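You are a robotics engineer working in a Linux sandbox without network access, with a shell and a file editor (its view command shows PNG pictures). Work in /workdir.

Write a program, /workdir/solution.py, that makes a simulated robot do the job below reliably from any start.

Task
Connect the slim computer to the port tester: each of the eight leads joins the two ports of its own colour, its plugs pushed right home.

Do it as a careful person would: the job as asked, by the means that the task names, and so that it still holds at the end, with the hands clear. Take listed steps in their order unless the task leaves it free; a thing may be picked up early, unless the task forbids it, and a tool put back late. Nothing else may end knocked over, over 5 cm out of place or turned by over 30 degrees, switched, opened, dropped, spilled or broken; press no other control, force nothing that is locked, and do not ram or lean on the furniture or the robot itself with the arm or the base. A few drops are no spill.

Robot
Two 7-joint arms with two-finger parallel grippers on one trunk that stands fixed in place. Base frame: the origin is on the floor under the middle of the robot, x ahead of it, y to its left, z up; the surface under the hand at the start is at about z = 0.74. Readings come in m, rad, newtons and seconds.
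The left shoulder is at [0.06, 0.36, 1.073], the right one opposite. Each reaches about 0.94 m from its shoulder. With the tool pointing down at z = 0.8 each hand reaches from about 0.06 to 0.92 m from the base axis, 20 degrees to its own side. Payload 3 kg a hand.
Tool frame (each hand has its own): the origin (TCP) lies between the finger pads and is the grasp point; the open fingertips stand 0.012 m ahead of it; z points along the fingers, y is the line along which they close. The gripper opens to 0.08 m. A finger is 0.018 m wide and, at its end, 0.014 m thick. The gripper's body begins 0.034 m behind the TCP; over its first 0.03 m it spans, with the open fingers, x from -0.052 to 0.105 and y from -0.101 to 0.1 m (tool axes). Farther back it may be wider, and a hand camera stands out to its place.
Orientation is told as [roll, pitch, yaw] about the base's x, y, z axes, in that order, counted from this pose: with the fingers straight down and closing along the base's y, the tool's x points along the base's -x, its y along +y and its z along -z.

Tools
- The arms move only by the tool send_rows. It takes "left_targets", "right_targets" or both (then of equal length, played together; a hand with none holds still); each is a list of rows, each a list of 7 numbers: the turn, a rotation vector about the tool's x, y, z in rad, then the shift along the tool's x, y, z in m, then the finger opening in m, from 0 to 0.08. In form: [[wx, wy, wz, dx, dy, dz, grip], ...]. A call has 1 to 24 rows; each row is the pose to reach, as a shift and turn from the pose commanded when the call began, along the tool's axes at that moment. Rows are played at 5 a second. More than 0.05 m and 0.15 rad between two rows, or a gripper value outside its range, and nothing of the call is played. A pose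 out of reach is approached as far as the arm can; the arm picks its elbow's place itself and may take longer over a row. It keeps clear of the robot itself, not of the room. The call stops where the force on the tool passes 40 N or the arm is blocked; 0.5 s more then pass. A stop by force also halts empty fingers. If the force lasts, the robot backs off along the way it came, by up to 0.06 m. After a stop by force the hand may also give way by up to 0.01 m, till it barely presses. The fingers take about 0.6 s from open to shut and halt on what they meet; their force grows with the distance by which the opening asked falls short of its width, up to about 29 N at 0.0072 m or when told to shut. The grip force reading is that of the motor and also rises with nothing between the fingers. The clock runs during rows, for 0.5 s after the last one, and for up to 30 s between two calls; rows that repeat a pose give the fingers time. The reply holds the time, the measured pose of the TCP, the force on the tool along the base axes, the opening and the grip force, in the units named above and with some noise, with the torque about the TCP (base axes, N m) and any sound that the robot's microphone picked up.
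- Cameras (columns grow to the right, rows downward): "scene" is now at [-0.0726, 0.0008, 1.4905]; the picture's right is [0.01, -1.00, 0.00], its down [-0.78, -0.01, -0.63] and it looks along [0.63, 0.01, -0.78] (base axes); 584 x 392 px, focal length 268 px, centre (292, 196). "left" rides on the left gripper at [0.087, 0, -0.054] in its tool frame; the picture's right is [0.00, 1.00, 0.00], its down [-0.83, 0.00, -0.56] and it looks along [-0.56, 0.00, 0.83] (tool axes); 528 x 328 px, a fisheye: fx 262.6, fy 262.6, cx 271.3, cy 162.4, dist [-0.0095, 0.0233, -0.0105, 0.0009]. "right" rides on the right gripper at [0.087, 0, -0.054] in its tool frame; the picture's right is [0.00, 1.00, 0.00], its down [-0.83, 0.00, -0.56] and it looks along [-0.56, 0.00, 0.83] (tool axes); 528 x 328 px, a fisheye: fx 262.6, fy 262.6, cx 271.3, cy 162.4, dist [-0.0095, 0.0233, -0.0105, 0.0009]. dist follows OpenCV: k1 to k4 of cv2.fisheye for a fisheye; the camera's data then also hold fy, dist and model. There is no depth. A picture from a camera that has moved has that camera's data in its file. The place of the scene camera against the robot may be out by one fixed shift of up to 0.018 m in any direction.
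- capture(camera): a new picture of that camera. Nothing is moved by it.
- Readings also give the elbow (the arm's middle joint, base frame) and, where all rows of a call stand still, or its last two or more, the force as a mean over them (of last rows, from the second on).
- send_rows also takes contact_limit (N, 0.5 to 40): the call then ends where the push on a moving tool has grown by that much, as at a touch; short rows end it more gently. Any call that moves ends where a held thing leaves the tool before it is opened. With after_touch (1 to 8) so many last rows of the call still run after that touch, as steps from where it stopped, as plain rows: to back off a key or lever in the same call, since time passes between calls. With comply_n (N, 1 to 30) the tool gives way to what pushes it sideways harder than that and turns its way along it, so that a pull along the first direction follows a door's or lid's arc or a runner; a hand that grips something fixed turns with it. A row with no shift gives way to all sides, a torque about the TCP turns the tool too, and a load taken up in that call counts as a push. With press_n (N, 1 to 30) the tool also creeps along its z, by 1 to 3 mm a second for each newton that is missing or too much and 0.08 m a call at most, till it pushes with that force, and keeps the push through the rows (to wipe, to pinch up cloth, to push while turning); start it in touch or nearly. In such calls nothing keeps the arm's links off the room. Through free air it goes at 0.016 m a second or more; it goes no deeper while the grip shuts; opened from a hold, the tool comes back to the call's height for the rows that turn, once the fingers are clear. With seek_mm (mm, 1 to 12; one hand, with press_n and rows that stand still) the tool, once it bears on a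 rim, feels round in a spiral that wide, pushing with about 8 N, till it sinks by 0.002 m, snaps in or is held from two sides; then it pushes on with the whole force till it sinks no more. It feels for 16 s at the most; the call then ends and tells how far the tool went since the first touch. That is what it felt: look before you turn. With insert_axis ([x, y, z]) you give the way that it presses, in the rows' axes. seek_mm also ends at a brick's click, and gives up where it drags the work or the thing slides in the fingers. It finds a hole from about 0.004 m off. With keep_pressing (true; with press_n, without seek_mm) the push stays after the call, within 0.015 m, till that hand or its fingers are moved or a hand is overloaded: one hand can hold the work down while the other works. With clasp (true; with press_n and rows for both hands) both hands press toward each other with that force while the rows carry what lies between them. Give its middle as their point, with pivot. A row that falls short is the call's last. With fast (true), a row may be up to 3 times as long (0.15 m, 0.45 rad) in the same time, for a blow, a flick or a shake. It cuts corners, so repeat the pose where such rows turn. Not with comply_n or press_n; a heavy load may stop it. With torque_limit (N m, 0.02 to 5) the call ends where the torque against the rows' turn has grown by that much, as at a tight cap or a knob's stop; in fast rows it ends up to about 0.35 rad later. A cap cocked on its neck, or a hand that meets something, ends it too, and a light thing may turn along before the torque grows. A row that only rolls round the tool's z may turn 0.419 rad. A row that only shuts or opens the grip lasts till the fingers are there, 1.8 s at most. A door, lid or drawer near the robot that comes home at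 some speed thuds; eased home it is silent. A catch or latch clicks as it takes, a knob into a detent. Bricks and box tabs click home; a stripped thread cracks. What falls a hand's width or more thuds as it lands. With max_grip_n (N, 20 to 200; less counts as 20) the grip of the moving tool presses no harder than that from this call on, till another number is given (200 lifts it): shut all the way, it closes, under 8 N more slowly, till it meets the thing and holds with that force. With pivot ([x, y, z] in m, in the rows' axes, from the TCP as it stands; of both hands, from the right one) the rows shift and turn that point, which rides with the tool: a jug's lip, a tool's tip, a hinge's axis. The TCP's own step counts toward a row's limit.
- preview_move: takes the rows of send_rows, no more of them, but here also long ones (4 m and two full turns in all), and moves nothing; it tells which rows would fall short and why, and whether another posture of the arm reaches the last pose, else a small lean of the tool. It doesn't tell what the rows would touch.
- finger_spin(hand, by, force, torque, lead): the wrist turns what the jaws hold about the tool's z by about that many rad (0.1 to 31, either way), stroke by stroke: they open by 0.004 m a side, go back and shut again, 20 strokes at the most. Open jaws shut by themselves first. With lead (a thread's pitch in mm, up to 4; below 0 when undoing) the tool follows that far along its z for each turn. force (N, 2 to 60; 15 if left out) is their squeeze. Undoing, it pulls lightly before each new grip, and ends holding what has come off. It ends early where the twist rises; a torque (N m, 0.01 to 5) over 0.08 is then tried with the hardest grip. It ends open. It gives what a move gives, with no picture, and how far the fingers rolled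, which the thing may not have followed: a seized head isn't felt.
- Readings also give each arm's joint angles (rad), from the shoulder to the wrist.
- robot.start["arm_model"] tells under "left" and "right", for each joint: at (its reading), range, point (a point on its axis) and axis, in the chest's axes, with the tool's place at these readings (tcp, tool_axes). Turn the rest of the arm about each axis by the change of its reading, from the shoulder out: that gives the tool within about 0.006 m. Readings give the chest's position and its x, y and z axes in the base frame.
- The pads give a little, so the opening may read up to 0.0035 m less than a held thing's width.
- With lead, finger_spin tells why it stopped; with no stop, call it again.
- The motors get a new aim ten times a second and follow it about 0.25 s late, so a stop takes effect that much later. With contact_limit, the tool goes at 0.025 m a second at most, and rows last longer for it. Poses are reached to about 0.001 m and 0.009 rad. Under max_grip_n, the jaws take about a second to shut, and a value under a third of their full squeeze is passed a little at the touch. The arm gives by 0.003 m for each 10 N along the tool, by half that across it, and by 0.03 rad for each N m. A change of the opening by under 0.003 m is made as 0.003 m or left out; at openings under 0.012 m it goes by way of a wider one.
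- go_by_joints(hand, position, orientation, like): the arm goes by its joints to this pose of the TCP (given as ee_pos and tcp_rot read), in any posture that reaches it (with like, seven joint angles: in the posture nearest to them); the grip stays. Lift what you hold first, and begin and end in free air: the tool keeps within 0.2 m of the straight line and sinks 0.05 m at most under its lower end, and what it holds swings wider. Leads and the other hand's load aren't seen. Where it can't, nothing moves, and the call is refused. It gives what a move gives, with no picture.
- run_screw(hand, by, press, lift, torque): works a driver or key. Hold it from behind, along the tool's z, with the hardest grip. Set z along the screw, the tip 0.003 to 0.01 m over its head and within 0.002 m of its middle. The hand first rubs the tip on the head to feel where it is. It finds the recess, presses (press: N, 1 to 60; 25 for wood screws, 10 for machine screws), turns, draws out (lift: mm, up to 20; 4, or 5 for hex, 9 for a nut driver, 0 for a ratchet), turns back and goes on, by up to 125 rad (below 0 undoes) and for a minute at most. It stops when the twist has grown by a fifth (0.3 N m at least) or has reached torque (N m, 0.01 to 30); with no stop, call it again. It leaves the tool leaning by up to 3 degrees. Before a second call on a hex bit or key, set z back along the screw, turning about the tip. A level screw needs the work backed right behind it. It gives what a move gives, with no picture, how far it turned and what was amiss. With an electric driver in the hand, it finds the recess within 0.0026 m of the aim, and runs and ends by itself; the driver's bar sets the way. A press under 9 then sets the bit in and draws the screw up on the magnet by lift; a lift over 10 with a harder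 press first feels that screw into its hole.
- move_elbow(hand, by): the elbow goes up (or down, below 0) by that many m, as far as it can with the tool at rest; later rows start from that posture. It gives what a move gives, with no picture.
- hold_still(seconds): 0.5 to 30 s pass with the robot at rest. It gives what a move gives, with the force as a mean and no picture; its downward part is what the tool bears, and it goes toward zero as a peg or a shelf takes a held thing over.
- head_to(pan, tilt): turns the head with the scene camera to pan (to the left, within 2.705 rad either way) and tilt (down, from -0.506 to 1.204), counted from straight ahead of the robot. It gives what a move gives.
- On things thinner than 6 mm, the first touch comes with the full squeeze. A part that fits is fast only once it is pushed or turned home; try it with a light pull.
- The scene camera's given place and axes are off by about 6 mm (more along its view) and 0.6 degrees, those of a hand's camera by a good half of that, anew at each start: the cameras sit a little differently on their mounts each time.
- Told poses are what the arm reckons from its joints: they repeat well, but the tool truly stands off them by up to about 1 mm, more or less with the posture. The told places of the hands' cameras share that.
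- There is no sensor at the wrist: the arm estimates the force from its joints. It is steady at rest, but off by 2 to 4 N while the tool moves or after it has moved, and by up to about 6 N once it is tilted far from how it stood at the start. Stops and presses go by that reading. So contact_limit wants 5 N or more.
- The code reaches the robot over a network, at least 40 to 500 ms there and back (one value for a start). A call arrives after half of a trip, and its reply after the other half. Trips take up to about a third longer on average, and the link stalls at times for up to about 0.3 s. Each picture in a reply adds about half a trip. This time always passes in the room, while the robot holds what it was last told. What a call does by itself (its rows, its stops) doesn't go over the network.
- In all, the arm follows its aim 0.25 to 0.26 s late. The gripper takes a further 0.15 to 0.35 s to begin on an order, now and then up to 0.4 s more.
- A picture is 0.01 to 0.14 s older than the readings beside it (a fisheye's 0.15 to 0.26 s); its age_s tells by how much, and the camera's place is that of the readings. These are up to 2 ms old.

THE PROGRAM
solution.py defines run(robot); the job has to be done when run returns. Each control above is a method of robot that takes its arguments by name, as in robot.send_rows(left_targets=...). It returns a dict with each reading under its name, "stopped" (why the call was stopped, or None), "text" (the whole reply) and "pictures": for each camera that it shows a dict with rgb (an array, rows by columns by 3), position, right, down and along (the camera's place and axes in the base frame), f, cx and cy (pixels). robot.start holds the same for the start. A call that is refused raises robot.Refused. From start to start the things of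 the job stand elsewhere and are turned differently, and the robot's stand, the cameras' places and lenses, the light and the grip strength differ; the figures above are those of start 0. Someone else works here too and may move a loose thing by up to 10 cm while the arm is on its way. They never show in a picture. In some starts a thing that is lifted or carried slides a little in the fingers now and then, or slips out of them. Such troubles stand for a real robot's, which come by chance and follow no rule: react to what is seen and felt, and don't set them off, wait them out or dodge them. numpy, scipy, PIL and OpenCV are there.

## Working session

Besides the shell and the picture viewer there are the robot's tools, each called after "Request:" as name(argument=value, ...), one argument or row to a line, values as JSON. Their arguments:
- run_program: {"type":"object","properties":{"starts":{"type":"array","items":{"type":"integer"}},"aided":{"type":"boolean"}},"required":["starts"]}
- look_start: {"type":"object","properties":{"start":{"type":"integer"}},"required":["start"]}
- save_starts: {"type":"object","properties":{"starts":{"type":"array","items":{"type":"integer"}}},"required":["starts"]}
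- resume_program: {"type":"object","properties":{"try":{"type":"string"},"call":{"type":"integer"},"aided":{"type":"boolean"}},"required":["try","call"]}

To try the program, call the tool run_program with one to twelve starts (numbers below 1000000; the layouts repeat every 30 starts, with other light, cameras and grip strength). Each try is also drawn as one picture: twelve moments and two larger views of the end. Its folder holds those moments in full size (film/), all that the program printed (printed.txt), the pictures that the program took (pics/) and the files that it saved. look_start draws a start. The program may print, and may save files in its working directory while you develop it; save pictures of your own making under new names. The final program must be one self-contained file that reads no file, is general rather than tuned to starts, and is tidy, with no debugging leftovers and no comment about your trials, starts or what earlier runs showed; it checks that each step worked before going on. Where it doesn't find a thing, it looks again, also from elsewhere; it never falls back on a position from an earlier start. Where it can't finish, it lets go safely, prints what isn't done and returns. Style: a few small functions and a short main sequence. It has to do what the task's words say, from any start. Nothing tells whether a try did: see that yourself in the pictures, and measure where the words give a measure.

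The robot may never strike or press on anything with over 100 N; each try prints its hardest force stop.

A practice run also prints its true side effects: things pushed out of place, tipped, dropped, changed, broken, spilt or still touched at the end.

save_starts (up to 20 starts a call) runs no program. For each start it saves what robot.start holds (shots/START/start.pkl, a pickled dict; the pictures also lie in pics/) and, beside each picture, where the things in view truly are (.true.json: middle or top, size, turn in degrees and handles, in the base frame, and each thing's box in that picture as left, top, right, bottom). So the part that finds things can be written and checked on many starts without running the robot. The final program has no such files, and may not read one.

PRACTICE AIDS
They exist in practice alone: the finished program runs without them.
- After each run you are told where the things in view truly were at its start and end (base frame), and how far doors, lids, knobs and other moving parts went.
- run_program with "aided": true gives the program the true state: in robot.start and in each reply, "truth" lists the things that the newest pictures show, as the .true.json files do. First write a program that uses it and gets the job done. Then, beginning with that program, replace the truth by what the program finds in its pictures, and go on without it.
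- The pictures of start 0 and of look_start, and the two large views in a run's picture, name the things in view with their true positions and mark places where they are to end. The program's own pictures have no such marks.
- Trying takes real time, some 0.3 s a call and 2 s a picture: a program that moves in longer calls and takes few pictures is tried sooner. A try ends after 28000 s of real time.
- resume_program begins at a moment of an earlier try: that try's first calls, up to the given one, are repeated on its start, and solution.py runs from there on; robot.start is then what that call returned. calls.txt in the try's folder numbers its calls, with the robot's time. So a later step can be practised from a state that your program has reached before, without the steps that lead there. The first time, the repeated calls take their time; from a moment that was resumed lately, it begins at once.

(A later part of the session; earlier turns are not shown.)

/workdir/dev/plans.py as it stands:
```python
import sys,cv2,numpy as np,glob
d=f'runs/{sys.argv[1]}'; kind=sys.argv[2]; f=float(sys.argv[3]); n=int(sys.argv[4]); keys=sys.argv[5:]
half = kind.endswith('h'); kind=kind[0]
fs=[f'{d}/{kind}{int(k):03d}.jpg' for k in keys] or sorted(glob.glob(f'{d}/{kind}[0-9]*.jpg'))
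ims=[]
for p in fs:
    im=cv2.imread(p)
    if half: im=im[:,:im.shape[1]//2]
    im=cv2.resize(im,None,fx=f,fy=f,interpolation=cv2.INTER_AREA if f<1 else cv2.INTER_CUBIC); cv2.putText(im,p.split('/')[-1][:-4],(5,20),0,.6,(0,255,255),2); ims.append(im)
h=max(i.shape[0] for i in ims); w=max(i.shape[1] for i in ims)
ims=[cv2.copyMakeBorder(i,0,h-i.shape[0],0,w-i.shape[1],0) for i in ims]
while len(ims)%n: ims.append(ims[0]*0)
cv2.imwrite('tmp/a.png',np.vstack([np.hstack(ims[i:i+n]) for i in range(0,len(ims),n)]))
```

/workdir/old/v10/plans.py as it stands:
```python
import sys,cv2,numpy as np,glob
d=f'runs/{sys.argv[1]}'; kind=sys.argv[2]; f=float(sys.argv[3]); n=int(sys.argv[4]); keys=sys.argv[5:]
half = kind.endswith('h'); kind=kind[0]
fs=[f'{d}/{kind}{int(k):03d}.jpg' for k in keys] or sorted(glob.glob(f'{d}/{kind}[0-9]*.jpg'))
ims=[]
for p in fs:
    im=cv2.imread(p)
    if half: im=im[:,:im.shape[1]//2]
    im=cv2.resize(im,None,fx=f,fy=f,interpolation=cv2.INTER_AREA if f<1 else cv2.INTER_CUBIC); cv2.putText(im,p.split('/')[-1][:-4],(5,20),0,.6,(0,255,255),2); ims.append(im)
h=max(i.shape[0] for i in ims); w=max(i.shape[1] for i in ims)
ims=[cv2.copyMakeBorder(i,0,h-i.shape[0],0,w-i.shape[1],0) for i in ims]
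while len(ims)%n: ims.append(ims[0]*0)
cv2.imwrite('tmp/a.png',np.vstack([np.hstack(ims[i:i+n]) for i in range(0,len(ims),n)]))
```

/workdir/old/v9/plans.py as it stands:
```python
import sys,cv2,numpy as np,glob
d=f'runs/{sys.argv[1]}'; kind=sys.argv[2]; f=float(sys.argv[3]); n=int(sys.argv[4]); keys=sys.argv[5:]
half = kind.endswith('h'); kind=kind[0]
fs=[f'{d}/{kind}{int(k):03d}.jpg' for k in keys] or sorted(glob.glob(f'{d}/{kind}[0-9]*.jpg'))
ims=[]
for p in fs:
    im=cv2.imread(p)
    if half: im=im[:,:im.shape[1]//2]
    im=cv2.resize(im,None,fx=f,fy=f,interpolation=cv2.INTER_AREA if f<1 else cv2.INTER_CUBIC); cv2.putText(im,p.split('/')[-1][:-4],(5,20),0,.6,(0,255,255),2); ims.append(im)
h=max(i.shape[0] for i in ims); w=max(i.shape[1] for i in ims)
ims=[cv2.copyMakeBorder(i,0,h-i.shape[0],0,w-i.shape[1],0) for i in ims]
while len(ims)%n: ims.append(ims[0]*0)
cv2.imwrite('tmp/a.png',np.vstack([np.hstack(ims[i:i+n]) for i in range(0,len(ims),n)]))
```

```bash
cd /workdir/dev; cat p5_look.py p6_ways.py
```

```text
# ---------------------------------------------------------------- looking at the table

def table_plan(hand, views, frame, xs, ys, step):
    """A plan of the table and the plugs on it, leaving out the boxes and what is plugged into them."""
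    for view in views:
        for owner in (hand, hand.other):
            view.hide(owner.box, [-0.002, BOX_DEPTH], np.linspace(-0.5, 0.5, 5) * BOX_WIDTH, [0.003 - PORT_HEIGHT, TOP])
            for colour in owner.home:
                view.hide(owner.port(colour), [-0.04, 0], np.array([-0.5, 0.5]) * (KINDS[colour].width + 0.003), [-0.007, 0.007])
    plan = Plan(views, hand.edge, frame, xs, ys, step)
    plan.hanging = plan.like * np.isin(COLOURS, list(hand.home | hand.other.home))
    plugs = sorted(find_plugs(plan, COLOURS), key=lambda plug: -plug.score)
    plugs = [plug for plug in plugs if abs(local(hand.middle(), plug.frame[:3, 3])[1]) < ROOM + 0.02]
    for plug in plugs:
        if plug.score > CLEAR:
            plan.mark(plug)
    dump_plan(plan, plugs)  # dbg
    return plan, plugs


def look_at_port(hand, colour):
    """Look down along the box's face at a port, to see how its plug sits."""
    hand.grip = OPEN
    stand = level(hand.port(colour)) @ pose(0, -hand.out * 0.045, 0.08, yaw=-hand.out * np.pi / 2)
    hand.go(hand.above(0.12), stand @ pose(y=-hand.mount[0]), rest=2)
    view = hand.look()
    fits = [fit_box(view, hand.box @ pose(ahead), [3e-3, 1e-3, 1e-3, 1e-3, 1e-3, 0.02]) for ahead in (0, -0.003, 0.003)]
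    seat = plug_at_port(view, max(fits, key=lambda fit: fit[1])[0] @ pose(*SLOTS[hand.order.index(colour)]), colour)
    note("   seat", hand.side, colour, seat and round(seat[0] * 1000, 1), seat and round(seat[1] * 1000, 1), [f[1] for f in fits])  # dbg
    return seat


def look_down(hands, back, aside):
    spots = {hand: hand.middle() @ pose(-back, hand.out * aside, 0.17, pitch=0.35) for hand in hands}
    for hand in hands:
        hand.grip = OPEN
    move({hand: [hand.above(0.15), spot] for hand, spot in spots.items()}, rest=2)
    return [hand.look() for hand in hands]


def find_edge(hands):
    """Find the table's front edge, where its grey gives way to the dark floor."""
    lines = [hands[0].middle() @ pose(yaw=yaw) @ pose(back) for yaw in np.linspace(-0.2, 0.2, 41) for back in np.arange(-0.4, -0.24, 0.002)]
    contrast = 0
    for hand, view in zip(hands, look_down(hands, 0.19, 0.25)):
        marks = grid([-0.008, -0.002, 0.002, 0.008], hand.out * np.linspace(0.05, 0.4, 20), [0])
        light = view.colour_at(np.array([place(line, marks) for line in lines])).mean(-1).reshape(-1, 4, 20)
        contrast += np.median(light[:, 2:].sum(1) - light[:, :2].sum(1), 1)
    for hand in hands:
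        hand.edge = lines[contrast.argmax()]
    note("table edge", hands[0].numbers(hands[0].edge), contrast.max())  # dbg


def survey(hands):
    """Look over the whole table with both hands, and again from elsewhere if a plug is missing."""
    views = look_down(hands, 0.19, 0.25) + look_down(hands, 0.03, 0.25)
    for hand, view in zip(hands, views[2:]):
        if not follow_box(hand, view):
            park(hand.other)
            if not any(hand.go(look, rest=2) and follow_box(hand, hand.look()) for look in box_looks(hand)):
                raise Stuck(f"The box on the {hand.side} is lost from sight.")
            park(hand)
    loose = Counter(colour for hand in hands for colour in COLOURS if colour not in hand.home)
    area = hands[0].middle(), (-0.36, 0.12), (-ROOM - 0.05, ROOM + 0.05), 0.001
    plan, plugs = table_plan(hands[0], views, *area)
    if loose - Counter(plug.colour for plug in plugs if plug.score > CLEAR):
        plan, plugs = table_plan(hands[0], views + look_down(hands, 0.02, 0.34) + look_down(hands, 0.12, 0.19), *area)
    return plan, plugs


def overlaps(hand, plan, plugs):
    """How far the hand's box stands over each lead, from its right end to its left; a hidden stretch is taken as straight."""
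    depths = {}
    for colour in {plug.colour for plug in plugs}:
        points = np.vstack([cable_of(plan, plug)[0] for plug in plugs if plug.colour == colour])
        x, y, _ = local(level(hand.box), points).T
        depths[colour] = np.interp(np.linspace(-0.5, 0.5, 12) * BOX_WIDTH, np.sort(y), x[np.argsort(y)])
    return depths


def examine(hand, plug):
    """Look at a plug from close by, from two sides: its exact pose and a plan of what lies round it."""
    spot, views = pose(*plug.frame[:2, 3], TABLE + 0.1, yaw=heading(plug.frame)), []
    stand = spot @ (pose(-0.045, yaw=np.pi) if np.cos(heading(spot) - hand.bearing(spot)) < -0.7 else pose(0.03))
    for side in (-1, 1):
        hand.go(hand.off_shoulder(stand @ pose(0, side * 0.06, pitch=0.3)), rest=2)
        note("   joints", hand.joints)  # dbg
        views.append(hand.look())
    plan, plugs = table_plan(hand, views, spot, (-0.13, 0.06), (-0.08, 0.08), 0.0007)
    for seen in plugs:
        if seen.colour == plug.colour and apart(seen.frame, spot) < 0.045:
            return settled(fit_plug(views, seen), plan), plan
    return None, plan


def settled(plug, plan):
    """The plug, laid level on the table unless it is seen to rest on something."""
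    kind, half = KINDS[plug.colour], standing_height(plug) / 2
    ends = place(plug.frame, [(0, 0, 0), (-kind.body, 0, 0)])[:, 2] - TABLE - half
    beneath = place(level(plug.frame), grid(np.arange(-0.055, kind.tip, 0.002), np.linspace(-1, 1, 12) * (kind.width / 2 + 0.003), [0]))
    note("fit", plug.colour, round(plug.score, 2), plug.frame[:3, 3], angles(plug.frame), round(crowding(plan, plug.colour, beneath), 1), np.round(ends * 1000, 1))  # dbg
    if ends.max() > (0.002 if crowding(plan, plug.colour, beneath) > 0.3 else 0.005):
        return plug
    return plug._replace(frame=pose(*plug.frame[:2, 3], TABLE + half, roll=on_edge(plug) * np.pi / 2, yaw=heading(plug.frame)))


def crowding(plan, colour, points):
    """0 where no other lead lies at these points, 1 for a loose cable, and 3 for a plug or a cable that hangs from a port."""
    cables, plugs, hanging = (np.sort(plan.foreign(layer, colour, points))[-6:].mean() for layer in (plan.like, plan.thick, plan.hanging))
    return float(ramp(cables, 0.25, 0.6) + 2 * ramp(max(plugs, hanging), 0.25, 0.6))
# ---------------------------------------------------------------- ways to get at a plug

Way = namedtuple("Way", "deed cost frame width end direct", defaults=(OPEN, None, False))


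def within_reach(hand, frame):
    """A grasp, leaning if it is too far off for an upright hand, with the fingertips no lower than before."""
    tips, leaned = grid([-FINGER_WIDE / 2, FINGER_WIDE / 2], [-0.02, 0.02], [-FINGER_TIP]), hand.leaning(frame)
    return raised(leaned, place(frame, tips)[:, 2].min() - place(leaned, tips)[:, 2].min())


def grasp_at(hand, plan, plug, back, pitch, skew):
    """The grasp so far behind a plug's shoulder; it costs more where the fingers come down on other leads."""
    kind, yaw = KINDS[plug.colour], heading(plug.frame) + skew
    width = kind.width if back < kind.body + FINGER_WIDE / 2 else RELIEF_WIDTH
    width = (width + FINGER_WIDE * abs(np.sin(skew))) / np.cos(skew)
    x, y, z = place(plug.frame, (FINGER_TIP * min(pitch, 0) - back, 0, 0))
    beside = width / 2 + np.linspace(0.002, FINGER_THICK + 0.005, 12)
    crowd = crowding(plan, plug.colour, place(pose(x, y, z, yaw=yaw), grid(np.linspace(-0.011, 0.011, 12), np.r_[-beside, beside], [0])))
    tips = max(z - standing_height(plug) / 2 + 0.0015, min(TABLE + CABLE, z - 0.0017) if crowd > 0.3 else 0)
    z = tips + FINGER_TIP * np.cos(pitch) + FINGER_WIDE / 2 * abs(np.sin(pitch))
    return Way("move", crowd + 0.6 * abs(pitch) + abs(skew), within_reach(hand, pose(x, y, z, pitch=pitch, yaw=yaw)), width)


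def reaches_port(hand, colour, grasp):
    """Whether the hand can push a plug home with a grasp that is given in the plug's frame."""
    return hand.reaches(hand.port(colour) @ pose(0.012) @ grasp)


def upright_grasp(hand, colour, back):
    """The most upright grasp (in the plug's frame) so far behind its shoulder with which the hand reaches the port."""
    options = [pose(-back, 0, -0.005, pitch=pitch) @ pose(z=FINGER_TIP) for pitch in (0, -0.11, -0.22, -0.33)]
    return next((grasp for grasp in options if reaches_port(hand, colour, pose(0.003) @ grasp)), options[-1])


def hangs_over(hand, colour, frame):
    """Whether the cable of a lead may hang over a place once the lead is plugged in."""
    offsets = [local(owner.port(colour), frame[:3, 3]) * (1, owner.out, 1) for owner in (hand, hand.other)]
    return all(ahead > -0.2 and outward < 0.06 + min(ahead + 0.13, 0) for ahead, outward, _ in offsets)


def exposure(hand, frame):
    """From 0 to 1, how far a loose plug lies inside the loops that the leads form once they are plugged in."""
    ahead, aside, _ = local(hand.middle(), place(frame, (-0.02, 0, 0)))
    return ramp(np.hypot(ahead / 0.25, aside / 0.29), 1.1, 0.8)


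def overhung(hand, frame):
    """Whether the cables of plugs that are home hang high over a place."""
    offsets = [local(owner.port(colour), frame[:3, 3]) * (1, owner.out, 1) for owner in (hand, hand.other) for colour in owner.home]
    return any(ahead > -0.1 and -0.12 < outward < 0.04 for ahead, outward, _ in offsets)


def narrow_port(hand, colour):
    """Whether a plug that is home, or the other box's corner, leaves no room for a finger beside this plug's body."""
    beside = [KINDS[other].width for other in hand.home if abs(hand.order.index(other) - hand.order.index(colour)) == 1]
    ahead, aside, _ = local(hand.port(colour), place(hand.other.box, (0, hand.out * BOX_WIDTH / 2, 0)))
    return PORT_PITCH - (KINDS[colour].width + max(beside, default=0)) / 2 < FINGER_THICK + 0.0008 or ahead < -0.008 and abs(aside) < 0.045


def holding_places(hand, plan, plug):
    """The places along a plug where the hand has room to hold it, the best first: as upright as may be, and leaning as its port needs."""
    body = KINDS[plug.colour].body
    for rank, back in enumerate([body - 0.005, body - 0.009, body - 0.001, body - 0.012, body + 0.002, 0.006, 0.001, body + 0.011]):
        slants = [(pitch, 0) for pitch in (0, 0.17, 0.34, 0.5) if pitch < 0.17 + 40 * back]
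        slants += [(0, skew) for skew in (0.4, -0.4, 0.8, -0.8) if 0.01 < back < body]
        needed = angles(upright_grasp(hand, plug.colour, back))[1]
        for options in (slants, [(needed, 0)] * bool(needed)):
            way = next((way for way in (grasp_at(hand, plan, plug, back, *slant) for slant in options) if hand.fits(way.frame)), None)
            if way:
                yield back, way._replace(cost=way.cost + 0.03 * rank)


def grasps(hand, plan, plug):
    """The grasps of a plug: to insert it with, at once or after a change of grip, or only to move it."""
    kind, by_relief = KINDS[plug.colour], narrow_port(hand, plug.colour)
    covered = crowding(plan, plug.colour, place(plug.frame, grid(np.linspace(-kind.body, -0.003, 24), [-0.002, 0, 0.002], [0])))
    if covered > 0.3: note("   covered", plug.colour, hand.side, round(covered, 1))  # dbg
    for back, way in holding_places(hand, plan, plug):
        cost, pitch, on_relief = way.cost + covered, angles(way.frame)[1] - angles(plug.frame)[1], way.width == RELIEF_WIDTH
        yield way._replace(cost=cost + 1.2 + on_relief)
        most = 0.12 if on_relief else -1 if by_relief or back < 0.013 else min((back - 0.013) / 0.024, 0.4)
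        direct = -0.4 < pitch < most and not on_edge(plug) and reaches_port(hand, plug.colour, np.linalg.inv(plug.frame) @ way.frame)
        if (direct or pitch < 0.1 and back > 0.022 and not on_relief) and way.width <= kind.width and not beside_box(hand, plug):
            extra = 0.5 * (on_relief and not by_relief) if direct else 0.9 - 30 * min(back - 0.022, 0.005)
            yield way._replace(deed="insert", cost=cost + extra, direct=direct)


def nearest_box(hand, plug):
    return level(min(hand.box, hand.other.box, key=lambda box: apart(box, plug.frame)))


def beside_box(hand, plug):
    """Whether a plug lies so far back that its lead passes under a box."""
    return local(nearest_box(hand, plug), place(plug.frame, (-0.04, 0, 0)))[0] > -0.005


def hooks(plan, plug, box):
    """Where fingertips can get behind a plug or its cable (box frame), each with its deed, its cost and the plug's lag."""
    x, y, _ = local(box, place(plug.frame, grid([-0.036, 0], np.array([-0.5, 0.5]) * KINDS[plug.colour].width, [0]))).T
    yield "rake", 0.8, x.max() + 0.004, y.mean(), 0.022
    yield "rake", 1.0, x.max() + 0.001, y.mean(), 0.022
    points, along = cable_of(plan, plug)
    x, y, _ = local(box, points).T
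    for length in np.arange(0.02, min(along.max() - 0.03, 0.2), 0.02):
        stretch = np.argsort(abs(along - length))[:20]
        yield "comb", 2 + 6 * length, x[stretch].max() + 0.004, y[stretch].mean(), 0.02 + 0.5 * length


def rakes(hand, plan, plug):
    """The strokes of the fingertips that draw a plug away from a box, if it lies too near one to be grasped."""
    box = nearest_box(hand, plug)
    held = pose(*place(plug.frame, (-0.03, 0, 0))[:2], TABLE + 0.0135, yaw=heading(plug.frame))
    need = next((length for length in np.arange(0, 0.16, 0.005) if hand.fits(pose(*-length * box[:3, 0]) @ held, 0.004)), 0)
    for deed, cost, behind, side, lag in hooks(plan, plug, box) if need and not beside_box(hand, plug) else []:
        def fingertips(ahead, pitch):
            height = 0.005 if deed == "rake" and not pitch else 0.0017
            return box @ pose(ahead, side, TABLE + height - box[2, 3], pitch=pitch) @ pose(FINGER_WIDE / 2, 0, FINGER_TIP)

        start = next(filter(hand.fits, (fingertips(behind, pitch) for pitch in (0, -0.2, -0.4))), None)
        lane = grid(np.arange(-need - lag - 0.02, 0.021, 0.002) + behind, side + np.linspace(-0.02, 0.035, 14) * hand.out, [0])
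        if start is not None:
            cost += crowding(plan, plug.colour, place(box, lane)) + 6 * overhung(hand, start)
            yield Way(deed, cost, start, end=fingertips(behind - need - lag, 0))


def tugs(hand, plan, plug):
    """The grasps of a plug's cable by which the plug can be lifted out into the open."""
    points, along = cable_of(plan, plug)
    for length in np.arange(0.02, min(along.max() - 0.03, 0.25), 0.01):
        ahead, behind = (points[np.argsort(abs(along - length - side))[:5]].mean(0) for side in (-0.008, 0.008))
        frame = within_reach(hand, pose(*(ahead + behind)[:2] / 2, TABLE + FINGER_TIP + 0.001, yaw=np.arctan2(*(ahead - behind)[1::-1])))
        footprint = place(frame, grid(np.linspace(-0.011, 0.011, 12), np.linspace(-0.026, 0.026, 27), [0]))
        between_pads = place(frame, grid(np.linspace(-0.014, 0.014, 15), np.linspace(-0.011, 0.011, 12), [0]))
        if hand.fits(frame, 0.003) and np.linalg.norm(points - frame[:3, 3], axis=1).min() < 0.008:
            crowd = crowding(plan, plug.colour, footprint) + 3 * crowding(plan, plug.colour, between_pads)
            yield Way("tug", 2.5 + 8 * length + crowd, frame, CABLE, end=pose(-0.04 - length))


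def cheapest(hand, plug, ways, barred):
    """The best of the ways to deal with a plug; a deed grows dearer each time it is tried, most of all in the same place."""
    def weighed(way):
        repeats = sum(apart(way.frame, frame) < 0.005 for frame in hand.tried)
        too_weak = hand.pins(plug.colour) and way.width > RELIEF_WIDTH
        return way._replace(cost=way.cost + 0.8 * hand.tries[plug.colour, way.deed] + repeats + 2 * too_weak)

    barred = barred or hand.pins(plug.colour)
    return min((weighed(way) for way in ways if not (barred and way.deed == "insert")), key=lambda way: way.cost, default=None)


def free_spot(hand, plan, colour):
    """A place on the table where a plug has room round it, can be grasped and keeps its lead nearly straight."""
    spots = place(hand.middle(), grid(np.arange(-0.29, -0.035, 0.005), hand.out * np.arange(0.1, 0.4, 0.01), [0]))
    spots = spots[local(hand.edge, spots)[:, 0] > 0.055]
    facing = pose(yaw=heading(hand.middle()) + hand.out * np.pi / 2)
    worth = -0.05 * np.linalg.norm(spots - hand.aim[:3, 3], axis=1)
    for layer, enough, length in ((plan.like, 0.03, 0.04), (plan.thick, 0.04, 0.04), (plan.thick, 0.015, 0.14)):
        taken = (np.delete(layer, COLOURS.index(colour), -1).max(-1) > 0.4) | (plan.seen == 0)
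        room = cv2.distanceTransform(np.uint8(~taken), cv2.DIST_L2, 3) * plan.step
        worth += plan.read(room, spots[:, None] + place(facing, grid(-np.arange(0, length + 0.01, 0.02), [0], [0]))).min(1).clip(0, enough)
    span = np.linalg.norm(place(facing, (-0.04, 0, 0)) + spots - hand.other.lead_end(colour)[:3, 3], axis=1)
    least, most = (0.35, LEAD - 0.1) if hand.other.held or colour in hand.other.home else (LEAD - 0.06, LEAD - 0.01)
    worth -= 0.5 * (span - most).clip(0) + 0.3 * (least - span).clip(0)
    spots = [pose(*spot) @ facing for spot in spots[np.argsort(-worth)[:600]]]
    return next((spot for spot in spots if hand.fits(spot @ pose(-0.035, 0, 0.013), 0.012)), spots[0])
```

```bash
cd /workdir/dev; cat p7_handle.py p8_main.py
```

```text
# ---------------------------------------------------------------- handling a plug

Held = namedtuple("Held", "colour frame width square ready")
THINNEST, ON_CABLE = 0.0045, 0.0015  # the least openings at which the fingers hold a plug, or its cable


def ease_to(hand, frame, limit=9):
    """Go gently to a pose; tell whether nothing was in the way."""
    hand.go(frame, step=0.003, rest=1, contact_limit=limit)
    note("down", np.round(between(frame, hand.tool) * 1000, 1), hand.force, hand.joints)  # dbg
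    return np.linalg.norm(between(frame, hand.tool)[:3]) < 0.0025


def seize(hand, plug, way):
    """Take a plug from above or, if the fingers land on a neighbour, by sliding along it from ahead; tell whether it is held."""
    hand.grip = way.width + 0.006
    hand.go(hand.above(0.09), raised(way.frame, 0.075))
    for ahead in (0, 0.05, 0.075):
        spot = pose(*ahead * level(plug.frame)[:3, 0]) @ way.frame
        if not (hand.fits(spot) and hand.reach(raised(spot, 0.016))):
            break
        if ease_to(hand, spot):
            if ahead: hand.look(); note("SLIDE", ahead)  # dbg
            return (not ahead or ease_to(hand, way.frame, 12)) and shut_on(hand, plug, way)
        hand.look()  # dbg
        hand.go(raised(spot, 0.016))
    return False


def shut_on(hand, plug, way):
    """Shut the fingers and note how the plug sits in them."""
    kind, frame = KINDS[plug.colour], plug.frame
    if way.width == RELIEF_WIDTH:
        grip_relief(hand)
        finger_fronts = place(hand.tool, grid([FINGER_WIDE / 2], [0], [0, -FINGER_TIP]))
        frame = frame @ pose(kind.body + 0.0005 + local(frame, finger_fronts)[:, 0].max())
    else:
        hand.set_grip(0)
    frame = np.linalg.inv(hand.tool) @ frame
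    (x, _, z), (roll, pitch, _) = frame[:3, 3], angles(frame)
    square = -0.0018 < hand.width - way.width < 0.0008
    sits = pose(x, 0, z, roll * (way.width == RELIEF_WIDTH and abs(roll) < 0.3), pitch)
    hand.held = Held(plug.colour, sits, hand.width, square, square and way.direct) if hand.width > THINNEST else None
    note("took", hand.side, plug.colour, hand.width, np.array([x, z, roll, pitch]), hand.force)  # dbg
    if not square or SCENES: hand.look()  # dbg
    return holds(hand)


def grip_relief(hand):
    """Shut the fingers on a strain relief, right up against the plug's body, where it is thickest."""
    last = 0
    for _ in range(3):
        hand.set_grip(RELIEF_WIDTH + 0.003)
        hand.go(pose(*0.003 * level(hand.aim)[:3, 0]) @ hand.aim, step=0.002, rest=1)
        hand.set_grip(0)
        note("   relief", hand.width)  # dbg
        if hand.width > RELIEF_WIDTH - 0.0005 or hand.width < last + 0.00015:
            break
        last = hand.width


def holds(hand, least=THINNEST):
    return hand.held is not None and hand.width > least


def holds_ready(hand):
    """Whether the plug was taken fit to be inserted, and still sits so."""
    return holds(hand) and hand.held.ready and abs(hand.width - hand.held.width) < 0.0015


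def carrying(hand, frame):
    """The hand's pose that puts the held plug at a frame."""
    return frame @ np.linalg.inv(hand.held.frame)


def work_loose(hand, turn):
    """Give way to a cable that is caught on the fingers, and slant them for it to slide off."""
    pull = np.arctan2(hand.force[1], hand.force[0])
    slack = pose(*hand.aim[:2, 3] + 0.04 * np.array([np.cos(pull), np.sin(pull)]), TABLE + 0.13, yaw=heading(hand.aim))
    pivot = pose(*slack[:3, 3], yaw=pull + turn)
    hand.grip = OPEN
    for frame in filter(hand.fits, (slack, pivot @ pose(pitch=-0.7) @ np.linalg.inv(pivot) @ slack)):
        hand.go(frame, contact_limit=TAUT + 4)


def leave(hand):
    """Take the empty hand away from the table, without dragging a lead along."""
    for turn in (0, 1.6, -1.6, 3.1) * 2:
        hand.go(hand.above(0.15), parking_spot(hand), contact_limit=TAUT)
        if not hand.stopped:
            return park(hand)
        note("CAUGHT", hand.side, hand.numbers(hand.aim), hand.force); hand.look()  # dbg
        work_loose(hand, turn)
    raise Stuck(f"A lead is caught on the {hand.side} hand.")


def may_peel(hand, colour):
    """Whether a lead may be drawn out by one end: nothing is plugged in yet, and it has not been tried too often."""
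    return not (hand.home or hand.other.home) and hand.tries[colour, "peel"] + hand.other.tries[colour, "peel"] < 6


def peel(hand):
    """If the lead in hand is held fast by a box, draw it out sideways, folding it back along the box's face."""
    ahead, aside, _ = local(hand.middle(), hand.aim[:3, 3]) * (1, hand.out, 1)
    route = [(ahead - 0.08, aside), (-0.16, aside - 0.2), (-0.28, aside - 0.2), (-0.28, min(aside, 0.36))]
    if hand.pins(hand.lead):
        hand.tries[hand.lead, "peel"] += 1
        spots = place(hand.middle(), [(np.clip(x, -0.28, ahead), hand.out * y, 0.05) for x, y in route])
        haul({hand: [pose(*spot, yaw=heading(hand.aim)) for spot in spots]})
        note("PEELED", hand.width, hand.force); hand.look()  # dbg


def put_down(hand, spot):
    """Carry the held plug low over the table, first away from the boxes, and lay it down as near a spot as its lead allows."""
    kind = KINDS[hand.held.colour]
    at = carrying(hand, pose(*spot[:2, 3], TABLE + (kind.height if hand.held.square else kind.width) / 2 + 0.0005, yaw=heading(spot)))
    at = raised(at, max(TABLE + 0.0015 - place(at, grid([-FINGER_WIDE / 2, FINGER_WIDE / 2], [0], [-FINGER_TIP]))[:, 2].min(), 0))
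    over = raised(at, 0.055)
    clear = pose(min(over[0, 3], hand.aim[0, 3]), hand.aim[1, 3], over[2, 3], pitch=angles(hand.aim)[1], yaw=heading(hand.aim))
    haul({hand: [clear, over, raised(at, 0.015)]})
    hand.go(raised(hand.aim, at[2, 3] - hand.aim[2, 3]), step=0.004, contact_limit=8)
    hand.lies[hand.held.colour] = level(hand.tool @ hand.held.frame)
    note("put", hand.numbers(at), np.round(between(at, hand.tool) * 1000, 1), hand.width)  # dbg


def rake(hand, way):
    hand.grip = 0.006
    hand.go(hand.above(0.11), raised(way.frame, 0.1))
    if hand.reach(raised(way.frame, 0.02)):
        hand.go(way.frame, step=0.004, rest=1, contact_limit=12)
        note("rake down", np.round(between(way.frame, hand.tool) * 1000, 1), hand.force, round(apart(way.frame, way.end), 3))  # dbg
        hand.look()  # dbg
        hand.go(raised(way.end, max(hand.tool[2, 3] - way.end[2, 3] - 0.002, 0)), step=0.008, contact_limit=20)
        hand.look()  # dbg
    hand.go(raised(hand.aim, 0.015), step=0.005)


def tethered(hand, frame, length):
    """The pose, drawn in so that this much cable reaches it if the lead's other end is home."""
    offset = (frame - hand.other.lead_end(hand.lead))[:3, 3]
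    return pose(*offset * min(length / np.linalg.norm(offset) - 1, 0)) @ frame if hand.lead in hand.other.home else frame


def tug(hand, way, spot):
    """Lift a plug by its cable and lower it onto a spot."""
    hand.grip = 0.018
    if hand.go(hand.above(0.11), raised(way.frame, 0.09), raised(way.frame, 0.03), step=0.03):
        hand.go(way.frame, step=0.003, rest=1, contact_limit=9)
        hand.set_grip(0)
        note("tug", hand.width, np.round(between(way.frame, hand.tool) * 1000, 1), hand.numbers(way.frame), hand.numbers(spot), way.end[0, 3])  # dbg
        hand.look()  # dbg
        if hand.width > ON_CABLE and haul({hand: [raised(hand.aim, 0.04)]}, step=0.003):
            peel(hand)
            down, height = raised(spot @ way.end, 0.03), min(-way.end[0, 3], 0.2)
            halfway = pose(*(hand.aim + down)[:2, 3] / 2, TABLE + 0.03 + height, yaw=heading(hand.aim))
            route = (halfway, raised(down @ pose(0.03), height), down)
            haul({hand: [tethered(hand, frame, LEAD + way.end[0, 3] - 0.04) for frame in route]}, step=0.003)
        hand.look()  # dbg


def ease_back(hand, plan, plugs):
    """If the hand's box stands on a lead, note which one and push the box back a little; tell whether it was pushed."""
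    lifted = place(hand.box, SLOTS[[0, -1]])[:, 2].max() - TABLE - PORT_HEIGHT
    colour, depths = max(overlaps(hand, plan, plugs).items(), key=lambda lead: lead[1].max(), default=(None, np.full(2, -1)))
    hand.pinned = colour if lifted > 0.0022 and depths.max() > -0.02 and may_peel(hand, colour) else None
    length = min(max(depths.max(), 0) + 0.01, 0.036 - apart(hand.box, hand.first_box))
    note("overlap", hand.side, np.round(np.array([depths[0], depths[-1], lifted, depths.max()]) * 1000, 1), hand.pinned)  # dbg
    if not hand.pinned or hand.tries[colour, "peel"] + hand.other.tries[colour, "peel"] or hand.tries["box"] >= 3 or length < 0.005:
        return False
    touch = level(hand.box) @ pose(0, np.clip(depths[-1] - depths[0], -0.04, 0.04), 0.016)
    before, after = (touch @ pose(ahead, pitch=-0.5) @ pose(-FINGER_WIDE / 2, 0, FINGER_TIP) for ahead in (-0.01, length + 0.004))
    park(hand.other)
    hand.grip = 0
    hand.go(hand.above(0.15), raised(before, 0.07), before, step=0.025)
    hand.tries["box"] += 1 if hand.go(after, step=0.002, rest=1, contact_limit=33) else 3
    note("shoved", np.round((hand.tool - after)[:3, 3] * 1000, 1), hand.force)  # dbg
    hand.go(before, step=0.015)
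    return True


def hand_over(hand):
    """The other hand takes the held plug by its nose, which squares it, turns it flat if it is on edge and gives it back."""
    helper, colour, meeting = hand.other, hand.held.colour, hand.tool @ hand.held.frame
    kind, overlap = KINDS[colour], min(-np.linalg.inv(hand.held.frame)[0, 3] - FINGER_WIDE / 2 - 0.006, 0.014)
    nose = pose(FINGER_TIP - overlap, pitch=np.pi / 2) @ pose(yaw=hand.out * np.pi / 2)
    helper.grip = 0.032
    if helper.go(meeting @ pose(0.07) @ nose, step=0.03) and helper.reach(meeting @ nose):
        helper.set_grip(0)
        note("regrip", helper.width, hand.width, np.round(between(meeting @ nose, helper.tool) * 1000, 1), helper.force, helper.joints, hand.joints)  # dbg
        helper.look()  # dbg
        if helper.width > kind.height - 0.003:
            hand.set_grip(0.032)
            hand.held = None
            helper.go(helper.aim, rest=2)
            turn = hand.out * np.pi / 2 * (not kind.round and helper.width > (kind.width + kind.height) / 2 - 0.0007)
            helper.go(*(helper.aim @ pose(yaw=yaw) for yaw in np.linspace(0, turn, 14)), rest=2)
            plug = Plug(colour, helper.tool @ np.linalg.inv(nose @ pose(yaw=turn)), 1)
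            by_relief = narrow_port(hand, colour)
            back = kind.body + FINGER_WIDE / 2 + 0.002 if by_relief else max(kind.body - 0.005, overlap + FINGER_WIDE / 2 + 0.006)
            way = Way("insert", 0, plug.frame @ upright_grasp(hand, colour, back), RELIEF_WIDTH if by_relief else kind.width, direct=True)
            hand.reach(way.frame)
            note("regrip2", helper.width, turn, helper.joints)  # dbg
            hand.look()  # dbg
            shut_on(hand, plug, way)
        helper.set_grip(0.032)
    helper.go(helper.aim @ pose(z=0.07), step=0.015)
    park(helper)


def regrip(hand):
    """Offer the held plug to the other hand, for a new grip on it; tell whether it is then fit to be inserted."""
    offer = carrying(hand, hand.middle() @ pose(-0.17, hand.out * 0.12, 0.13, pitch=-0.75, yaw=-hand.out * np.pi / 2))
    hand.held, straight = hand.held._replace(ready=False), hand.joints[5] < 0.9
    if straight:  # a wrist this straight would flip over on the way
        hand.read(hand.robot.move_elbow(hand=hand.side, by=-0.13))
    if haul({hand: [hand.above(0.12), level(offer)]}) and hand.go(offer, rest=2, contact_limit=hand.pull() + 6) and holds(hand):
        hand_over(hand)
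    waiting = holds(hand) and gather([hand])
    if straight:
        hand.read(hand.robot.move_elbow(hand=hand.side, by=0.13))
    return waiting and holds_ready(hand)


def gather(hands):
    """Carry the held plugs together to where they wait in front of their boxes."""
    waits = {hand: carrying(hand, hand.middle() @ pose(-0.13, hand.out * 0.22, 0.09, yaw=hand.out * 0.6)) for hand in hands}
    return haul({hand: [pose(*0.2 * (wait - hand.aim)[:2, 3]) @ hand.above(0.09), wait] for hand, wait in waits.items()})


def check_grip(hand, view):
    """Allow for what the held plug has moved in the fingers; tell whether it is fit to be inserted."""
    held = hand.held
    higher, roll, ragged = front_edge(view, Plug(held.colour, hand.tool @ held.frame, 1))
    note("   edge", round(higher * 1000, 1), round(roll, 3), round(ragged * 1000, 2))  # dbg
    flat, doubt = not KINDS[held.colour].round, 0.01 if hand.width < 0.007 else 0.025
    if abs(higher) > 0.0035 or flat and (ragged > 0.00025 or abs(roll) > 0.18):
        return False
    higher, roll = higher - np.clip(higher, -0.0007, 0.0007), roll - np.clip(roll, -doubt, doubt)
    hand.held = held._replace(frame=held.frame @ pose(z=higher, roll=flat * roll))
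    return True


def push(hand, home, latched=False):
    """Push the held plug straight in, step by step, and wiggle it if it jams; tell how far it is past home."""
    hand.heard.discard("snap")
    axis, idle, rim = hand.box[:3, 0], hand.force, 0.002 - KINDS[hand.held.colour].tip
    ahead = depth = (hand.aim - home)[:3, 3] @ axis
    jams = 0
    for _ in range(20):
        force, gain = (idle - hand.force) @ axis, (hand.tool - home)[:3, 3] @ axis - depth
        depth, jams = depth + gain, jams + 1 if force > 16.5 and gain < 0.0005 else 0
        note("   push", np.round(ahead * 1000, 1), np.round((hand.tool - home)[:3, 3] @ hand.box[:3, :3] * 1000, 1), np.round(hand.force @ hand.box[:3, :3], 1), hand.width, jams)  # dbg
        if depth > 0.0035 or jams == 3 or force > (12 if latched or "snap" in hand.heard else 11 if depth < rim else 30):
            break
        if jams:
            hand.go(*(pose(*hand.box[:3, 1:3] @ (np.cos(t), 1.5 * np.sin(t)) * 0.0012) @ hand.aim for t in np.arange(9) * np.pi / 4), hand.aim)
        step = np.clip((20 - force) / 2800, 0, 0.002)
        ahead += step
        if not hand.go(raised(pose(*ahead * axis) @ home, SAG * max(force + 1400 * step, 0)), rest=1):
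            break
    hand.go(hand.tool, rest=1)
    return depth


def feel_way_in(hand):
    """Try the port's middle and then round it; tell whether the plug snapped home."""
    colour = hand.held.colour
    for offset in ((0, 0), (0, 0.0015), (0, -0.0015), (0.0015, 0), (-0.0015, 0)):
        port = hand.port(colour) @ pose(0, *offset)
        if not hand.reach(carrying(hand, port @ pose(-KINDS[colour].tip - 0.002))) or not holds_ready(hand):
            break
        depth = push(hand, carrying(hand, port))
        note("pushed", hand.side, colour, offset, round(depth * 1000, 1), hand.heard)  # dbg
        if "snap" in hand.heard or depth > 0:
            return "snap" in hand.heard
        hand.look()  # dbg
    return False


def release(hand):
    """Open the fingers no wider than the neighbouring plugs allow, and slip them off upward."""
    hand.set_grip(max(hand.width + 0.0031, 0.016 if hand.width < 0.007 else 0.012))
    hand.held = None
    hand.go(raised(hand.aim, 0.024), step=0.004)
    note("   off", hand.force)  # dbg


def plug_in(hand):
    """Put the held plug into its port, let go of it and park; if it will not snap home, go back to wait."""
    colour = hand.held.colour
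    tip = KINDS[colour].tip
    hover = raised(carrying(hand, hand.port(colour) @ pose(-0.025)), 0.065)
    if haul({hand: [hover]}) and hand.go(hover, rest=1) and holds_ready(hand):
        view = hand.look()
        if follow_box(hand, view) and check_grip(hand, view):
            if haul({hand: [carrying(hand, hand.port(colour) @ pose(-tip - 0.008))]}) and feel_way_in(hand):
                hand.home.add(colour)
                release(hand)
                leave(hand)
                return True
            hand.go(pose(*-(tip + 0.012) * hand.box[:3, 0]) @ hand.aim, step=0.005)
    gather([hand])
    return False


def press_home(hand, colour, gap, aside):
    """Take a plug that has crept out of its port by its strain relief and push it back; tell whether it was there."""
    plug = Plug(colour, hand.port(colour) @ pose(-gap, aside - np.clip(aside, -0.002, 0.002)), 1)
    way = Way("insert", 0, raised(plug.frame @ upright_grasp(hand, colour, KINDS[colour].body + 0.013), -0.001), RELIEF_WIDTH)
    hand.grip = 0.016
    hand.go(hand.above(0.12), raised(way.frame, 0.07), raised(way.frame, 0.02), step=0.02)
    note("PRESS", hand.side, colour, gap, aside)  # dbg
    if hand.go(way.frame, step=0.003, rest=1, contact_limit=9) and shut_on(hand, plug, way):
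        push(hand, carrying(hand, hand.port(colour)), latched=gap < 0.004)
    there = hand.width > ON_CABLE
    release(hand)
    return there
# ---------------------------------------------------------------- the job

End = namedtuple("End", "hand plug way")
MOST_STEPS = 60


def loose_plugs(hands, plan, plugs, colour):
    """Each hand's loose plug of a lead, going by the likeliest ones seen."""
    free = [hand for hand in hands if colour not in hand.home]
    likely = sorted((plug for plug in plugs if free and plug.colour == colour),
                    key=lambda plug: -plug.score - 0.7 * min(cable_of(plan, plug)[1].max(), 0.45))
    seen = sorted(likely[:len(free)], key=lambda plug: -plug.frame[1, 3])
    if len(seen) < len(free) and seen and local(hands[0].middle(), seen[0].frame[:3, 3])[1] < 0:
        free.reverse()
    found = dict(zip(free, seen))
    for hand, plug in found.items():
        hand.lies[colour] = plug.frame
    for hand in free:
        if hand not in found or found[hand].score < CLEAR:
            found[hand] = cable_end(hand, plan, colour, found.get(hand))
            hand.lies[colour] = found[hand].frame
    return found


def cable_end(hand, plan, colour, doubtful):
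    """A doubtful plug, unless the cable runs on well past it; else a plug at the place where the cable goes out of sight."""
    points, along = trace(plan, colour, hand.other.lead_end(colour))
    if doubtful:
        near = np.linalg.norm(points - doubtful.frame[:3, 3], axis=1) < 0.05
        if not near.any() or along.max() - along[near].max() < 0.05:
            return doubtful
    return Plug(colour, pose(*points[along.argmax()], yaw=heading(hand.box) + hand.out * np.pi / 2) @ pose(0.04), 0)


def loose_ends(hands, plan, plugs):
    """The loose plugs, each with the best way to get at it, if any; one that lies where loops will hang also with a way to move it."""
    for colour in COLOURS:
        found = loose_plugs(hands, plan, plugs, colour)
        cramped = len(found) == 2 and apart(*(plug.frame for plug in found.values())) < 0.42
        for hand, plug in found.items():
            ways = [*grasps(hand, plan, plug), *rakes(hand, plan, plug)] if plug.score else []
            ways += tugs(hand, plan, plug)
            way = cheapest(hand, plug, ways, cramped)
            note("  end", colour, hand.side, round(plug.score, 2), np.round([*local(hand.middle(), plug.frame[:3, 3])[:2], heading(plug.frame)], 3), *((way.deed, round(way.cost, 2)) if way else ["NO WAY"]))  # dbg
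            yield End(hand, plug, way)
            if way and way.deed == "insert" and exposure(hand, plug.frame) > 0.5:
                yield End(hand, plug, cheapest(hand, plug, ways, True))


def job_cost(job):
    """First a lead that is pinned or half in, then plugs near the boxes, then easy leads that won't hang over other plugs."""
    hand, plug, way = job[0]
    ahead, aside, _ = local(hand.middle(), [end.plug.frame[:3, 3] for end in job]).T
    cost = max(end.way.cost + 4 * max(1.1 - end.plug.score, 0) for end in job) - 4 * abs(aside).mean() - 3 * ahead.max()
    cost -= 8 * (plug.colour in hand.other.home) + 20 * hand.pins(plug.colour) + 4 * (plug.colour == hand.pinned)
    cost -= 4 * beside_box(hand, plug) + 1.2 * (ahead.max() > -0.145) + 4 * max(exposure(hand, end.plug.frame) for end in job)
    if way.deed != "insert":
        return cost - 6 * (ahead.max() > -0.125)
    others = [frame for owner in (hand, hand.other) for colour, frame in owner.lies.items() if colour not in {plug.colour, *owner.home}]
    return cost + sum((1 + 3 * exposure(hand, frame)) * hangs_over(hand, plug.colour, frame) for frame in others)


def jobs_in_sight(hands, plan, plugs):
    """What can be taken next: all the loose ends of one lead, or one end that has to be freed first."""
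    ends = list(loose_ends(hands, plan, plugs))
    stranded = [end for end in ends if not end.way and may_peel(end.hand, end.plug.colour)]
    if stranded and not any(hand.pinned for hand in hands):
        stranded[0].hand.pinned = stranded[0].plug.colour
        note("STRANDED", stranded[0].hand.side, stranded[0].plug.colour)  # dbg
        return jobs_in_sight(hands, plan, plugs)
    ends = [end for end in ends if end.way]
    jobs = [[end] for end in ends if end.way.deed != "insert"]
    for colour in COLOURS:
        ready = [end for end in ends if end.plug.colour == colour and end.way.deed == "insert"]
        if ready and len(ready) == sum(colour not in hand.home for hand in hands):
            jobs.append(sorted(ready, key=lambda end: -end.way.cost))
    return jobs


def take_up(end, plan):
    """Look closely at a plug and lift it, or draw it into the open; tell whether it is held to be inserted."""
    hand, plug, way = end
    note("JOB", hand.side, plug.colour, way.deed, round(way.cost, 2))  # dbg
    if way.deed not in ("tug", "comb"):
        plug, near = examine(hand, plug)
        doubts = hand.tries[end.plug.colour, "look"]
        unsure = plug is None or plug.score < 0.65 - 0.04 * doubts
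        hand.tries[end.plug.colour, "look"] += unsure
        if plug is None or unsure and not doubts:
            way = None
        else:
            way = cheapest(hand, plug, [*grasps(hand, near, plug), *rakes(hand, plan, plug)], way.deed != "insert" or unsure)
        note("WAY", way and (way.deed, round(way.cost, 2), way.width, np.round(between(level(plug.frame), way.frame)[[0, 2, 4]], 4)))  # dbg
    hand.lead = end.plug.colour
    done = [way.deed] if way else ["insert", "move", "rake"]
    hand.tries.update({(hand.lead, end.way.deed): 0.5, **{(hand.lead, deed): 1 for deed in done}})
    hand.tried.append((way or end.way).frame)
    if way and way.deed in ("rake", "comb"):
        rake(hand, way)
    elif way and way.deed == "tug":
        tug(hand, way, free_spot(hand, plan, plug.colour))
    elif way and seize(hand, plug, way):
        return haul({hand: [raised(hand.aim, 0.03)]}) and holds(hand) and way.deed == "insert"
    return False


def lay_aside(hand, plan):
    """Put down what the hand holds, even if the plug has slid out to its cable, and park."""
    if holds(hand, ON_CABLE):
        peel(hand)
    if holds(hand, ON_CABLE):
        put_down(hand, free_spot(hand, plan, hand.held.colour))
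    hand.held = None
    hand.set_grip(np.clip(hand.width + 0.006, 0.012, OPEN))
    leave(hand)


def do_job(job, plan):
    """Take the ends and plug them in; one that will not go in is gripped anew with the help of the other hand."""
    hands = [end.hand for end in job]
    park(hands[0].other)
    taken = all(take_up(end, plan) for end in job) and gather(hands)
    if taken:
        hands = [hand for hand in hands if not (holds_ready(hand) and plug_in(hand))]
    for hand in hands:
        helped = taken and not hand.other.held
        if not (helped and any(holds(hand) and regrip(hand) and plug_in(hand) for _ in range(2))):
            lay_aside(hand, plan)


def inspect(hand):
    """Look at each plug that was put in and push back those that have crept out; tell whether all were right home."""
    park(hand.other)
    seats = {colour: look_at_port(hand, colour) for colour in hand.order if colour in hand.home}
    faults = [colour for colour, seat in seats.items() if seat is None or seat[0] > 0.0015 and hand.tries[colour, "press"] < 3]
    for colour in faults:
        hand.tries[colour, "press"] += 1
        if seats[colour] is None or not press_home(hand, colour, *seats[colour]):
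            hand.home.remove(colour)
    hand.heard.clear()
    return not faults


def advance(hands):
    """Look, and do one step of the job; tell whether there may be more to do."""
    plan, plugs = survey(hands)
    if any(ease_back(hand, plan, plugs) for hand in hands):
        return True
    job = min(jobs_in_sight(hands, plan, plugs), key=job_cost, default=None)
    if job is None or any("pop" in hand.heard for hand in hands):
        intact = all([inspect(hand) for hand in hands])
        return job is not None or not intact
    do_job(job, plan)
    checkpoint(hands)  # dbg
    return True


def find_box(hand):
    if not any(study_box(hand, look) for look in box_looks(hand)):
        raise Stuck(f"No box with eight coloured ports is seen on the {hand.side}.")
    park(hand)


def run(robot):
    hands = left, right = Hand(robot, "left"), Hand(robot, "right")
    left.other, right.other = right, left
    try:
        park(*hands)
        for hand in hands:
            find_box(hand)
        find_edge(hands)
        for _ in range(MOST_STEPS):
            if not advance(hands):
                break
        park(*hands)
    except (Stuck, robot.Refused) as trouble:
        print("Stopped:", trouble)
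        for hand in hands:
            hand.set_grip(max(hand.width, 0.03))
            hand.go(hand.above(0.15), parking_spot(hand), contact_limit=TAUT)
    for hand in hands:
        missing = [colour for colour in COLOURS if colour not in hand.home]
        if missing:
            print(f"Not plugged in on the {hand.side}:", ", ".join(missing))
```

```bash
cd /workdir; ls -d */ | head -30; ls runs 2>/dev/null | tail -5; cat dev/j.sh; cat dev/res.sh; cat dev/mk.sh
```

```text
__pycache__/
dev/
old/
pics/
runs/
shots/
start0/
tmp/
047_start262
047_start27
047_start28
047_start29
048_start27
#!/bin/bash
cd /workdir; python3 dev/jobs.py "$@" | grep -v -E "^ +[0-9]+ (table|overlap)" | sed -E 's/stopped in row /stop/g; s/ \((left|right) hand\)//g; s/: the force on the tool changed by as m[a-z ]*/ soft/g; s/: the force on the tool passed its l[a-z ]*/ HARD/g; s/hand out of reach[^>]*/far/g; s/: the held thing left the t[^>]*/ LOST/g; s/^( +[0-9]+ (left|right) [0-9.]+ [a-z]+) \[[^]]*\]/\1/' | cut -c1-${W:-250}
#!/bin/bash
# res.sh RUN CALL LIMIT : build for resuming at a checkpoint
cd /workdir
R=$(grep "CHECKPOINT $2 " runs/$1/log.txt | sed "s/.*CHECKPOINT $2 //")
[ -z "$R" ] && { echo no such checkpoint; exit 1; }
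printf "\n\nLIMIT, SCENES, RESUME = $3, False, %s\n" "$R" > dev/e9.py
dev/mk.sh e9
#!/bin/bash
cd /workdir
out=""
for f in dev/p[0-9]_*.py; do [ -n "$out" ] && out+=$'\n\n\n'; out+="$(cat $f)"; done
echo "$out" > tmp/lib.py
cp tmp/lib.py solution.py
[ -n "$1" ] && cat dev/$1.py >> solution.py
cat dev/dbg.py >> solution.py
python3 -m py_compile solution.py
```

```bash
cd /workdir; W=220 dev/j.sh 048_start27 | grep -v covered | head -60; cat dev/e7.py
```

```text
== 048_start27
17 p10 Rgre tug 7.34: <stop12 soft> tug 0.0023
49 p20 Lgre tug 4.42: <stop11 soft> tug 0.0
70 p30 Lgre rake 4.0: fit0.62 NOWAY
90 p40 Lgre comb 5.12: dn2.3 len0.045
108 p46 Rgre move 2.37: fit0.8 move(1.23 b17) w8.6 put
132 p52 Lgre tug 3.46: tug 0.0023
   146 Not plugged in on the left: green
   146 Not plugged in on the right: green


LIMIT, SCENES, RESUME = 60, False, None
```

```bash
cd /workdir; grep -E "  end green|tug |JOB" runs/048_start27/log.txt | cut -c1-260 | head -40; python3 dev/plans.py 048_start27 s 0.6 2 p10 p20 p30 p52
```

```text
[16 t=1337 p10]   end green left 1.49 [-0.178  0.385  1.97 ] insert 0.0
[16 t=1337 p10]   end green right 0 [-0.308 -0.161 -1.701] tug 7.34
[17 t=1342 p10] JOB right green tug 7.34
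[21 t=1357 p10] tug 0.0023 [-1.3  0.4  3.   3.   4.  -1.8] [0.4369 0.0722 0.753  0.     0.     3.927 ] [ 0.4017 -0.2024  0.74    0.      0.     -1.5708] -0.26999999999999996
[48 t=1444 p20]   end green left 1.1 [-0.122  0.231  1.4  ] tug 4.42
[48 t=1444 p20]   end green right 1.44 [-0.271 -0.022  2.97 ] move 1.2
[49 t=1449 p20] JOB left green tug 4.42
[52 t=1457 p20] tug 0.0 [-2.4 -0.1  8.3 -3.   5.  -3. ] [0.354  0.0285 0.753  0.     0.     0.    ] [0.5416 0.4277 0.74   0.     0.     1.5708] -0.27999999999999997
[69 t=1498 p30]   end green left 1.1 [-0.125  0.233  1.37 ] rake 4.0
[69 t=1498 p30]   end green right 1.47 [-0.273 -0.018  2.89 ] move 1.2
[70 t=1503 p30] JOB left green rake 4.0
[89 t=1534 p40]   end green left 1.12 [-0.126  0.233  1.34 ] comb 5.12
[89 t=1534 p40]   end green right 1.44 [-0.272 -0.018  2.89 ] move 1.2
[90 t=1539 p40] JOB left green comb 5.12
[107 t=1577 p46]   end green left 1.22 [-0.168  0.239  1.74 ] tug 6.46
[107 t=1577 p46]   end green right 1.35 [-0.266 -0.019 -3.053] move 2.37
[108 t=1581 p46] JOB right green move 2.37
[131 t=1642 p52]   end green left 1.24 [-0.134  0.233  1.37 ] tug 3.46
[131 t=1642 p52]   end green right 1.49 [-0.227 -0.333 -1.113] insert 0.0
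[132 t=1647 p52] JOB left green tug 3.46
[135 t=1656 p52] tug 0.0023 [ 0.2 -0.4  0.2 -5.   0.  -5.4] [0.4449 0.2013 0.753  0.     0.     1.3734] [0.4166 0.3074 0.74   0.     0.     1.5708] -0.06Traceback (most recent call last):
  File "/workdir/dev/plans.py", line 4, in <module>
    fs=[f'{d}/{kind}{int(k):03d}.jpg' for k in keys] or sorted(glob.glob(f'{d}/{kind}[0-9]*.jpg'))
                     ~~~^^^
ValueError: invalid literal for int() with base 10: 'p10'
```

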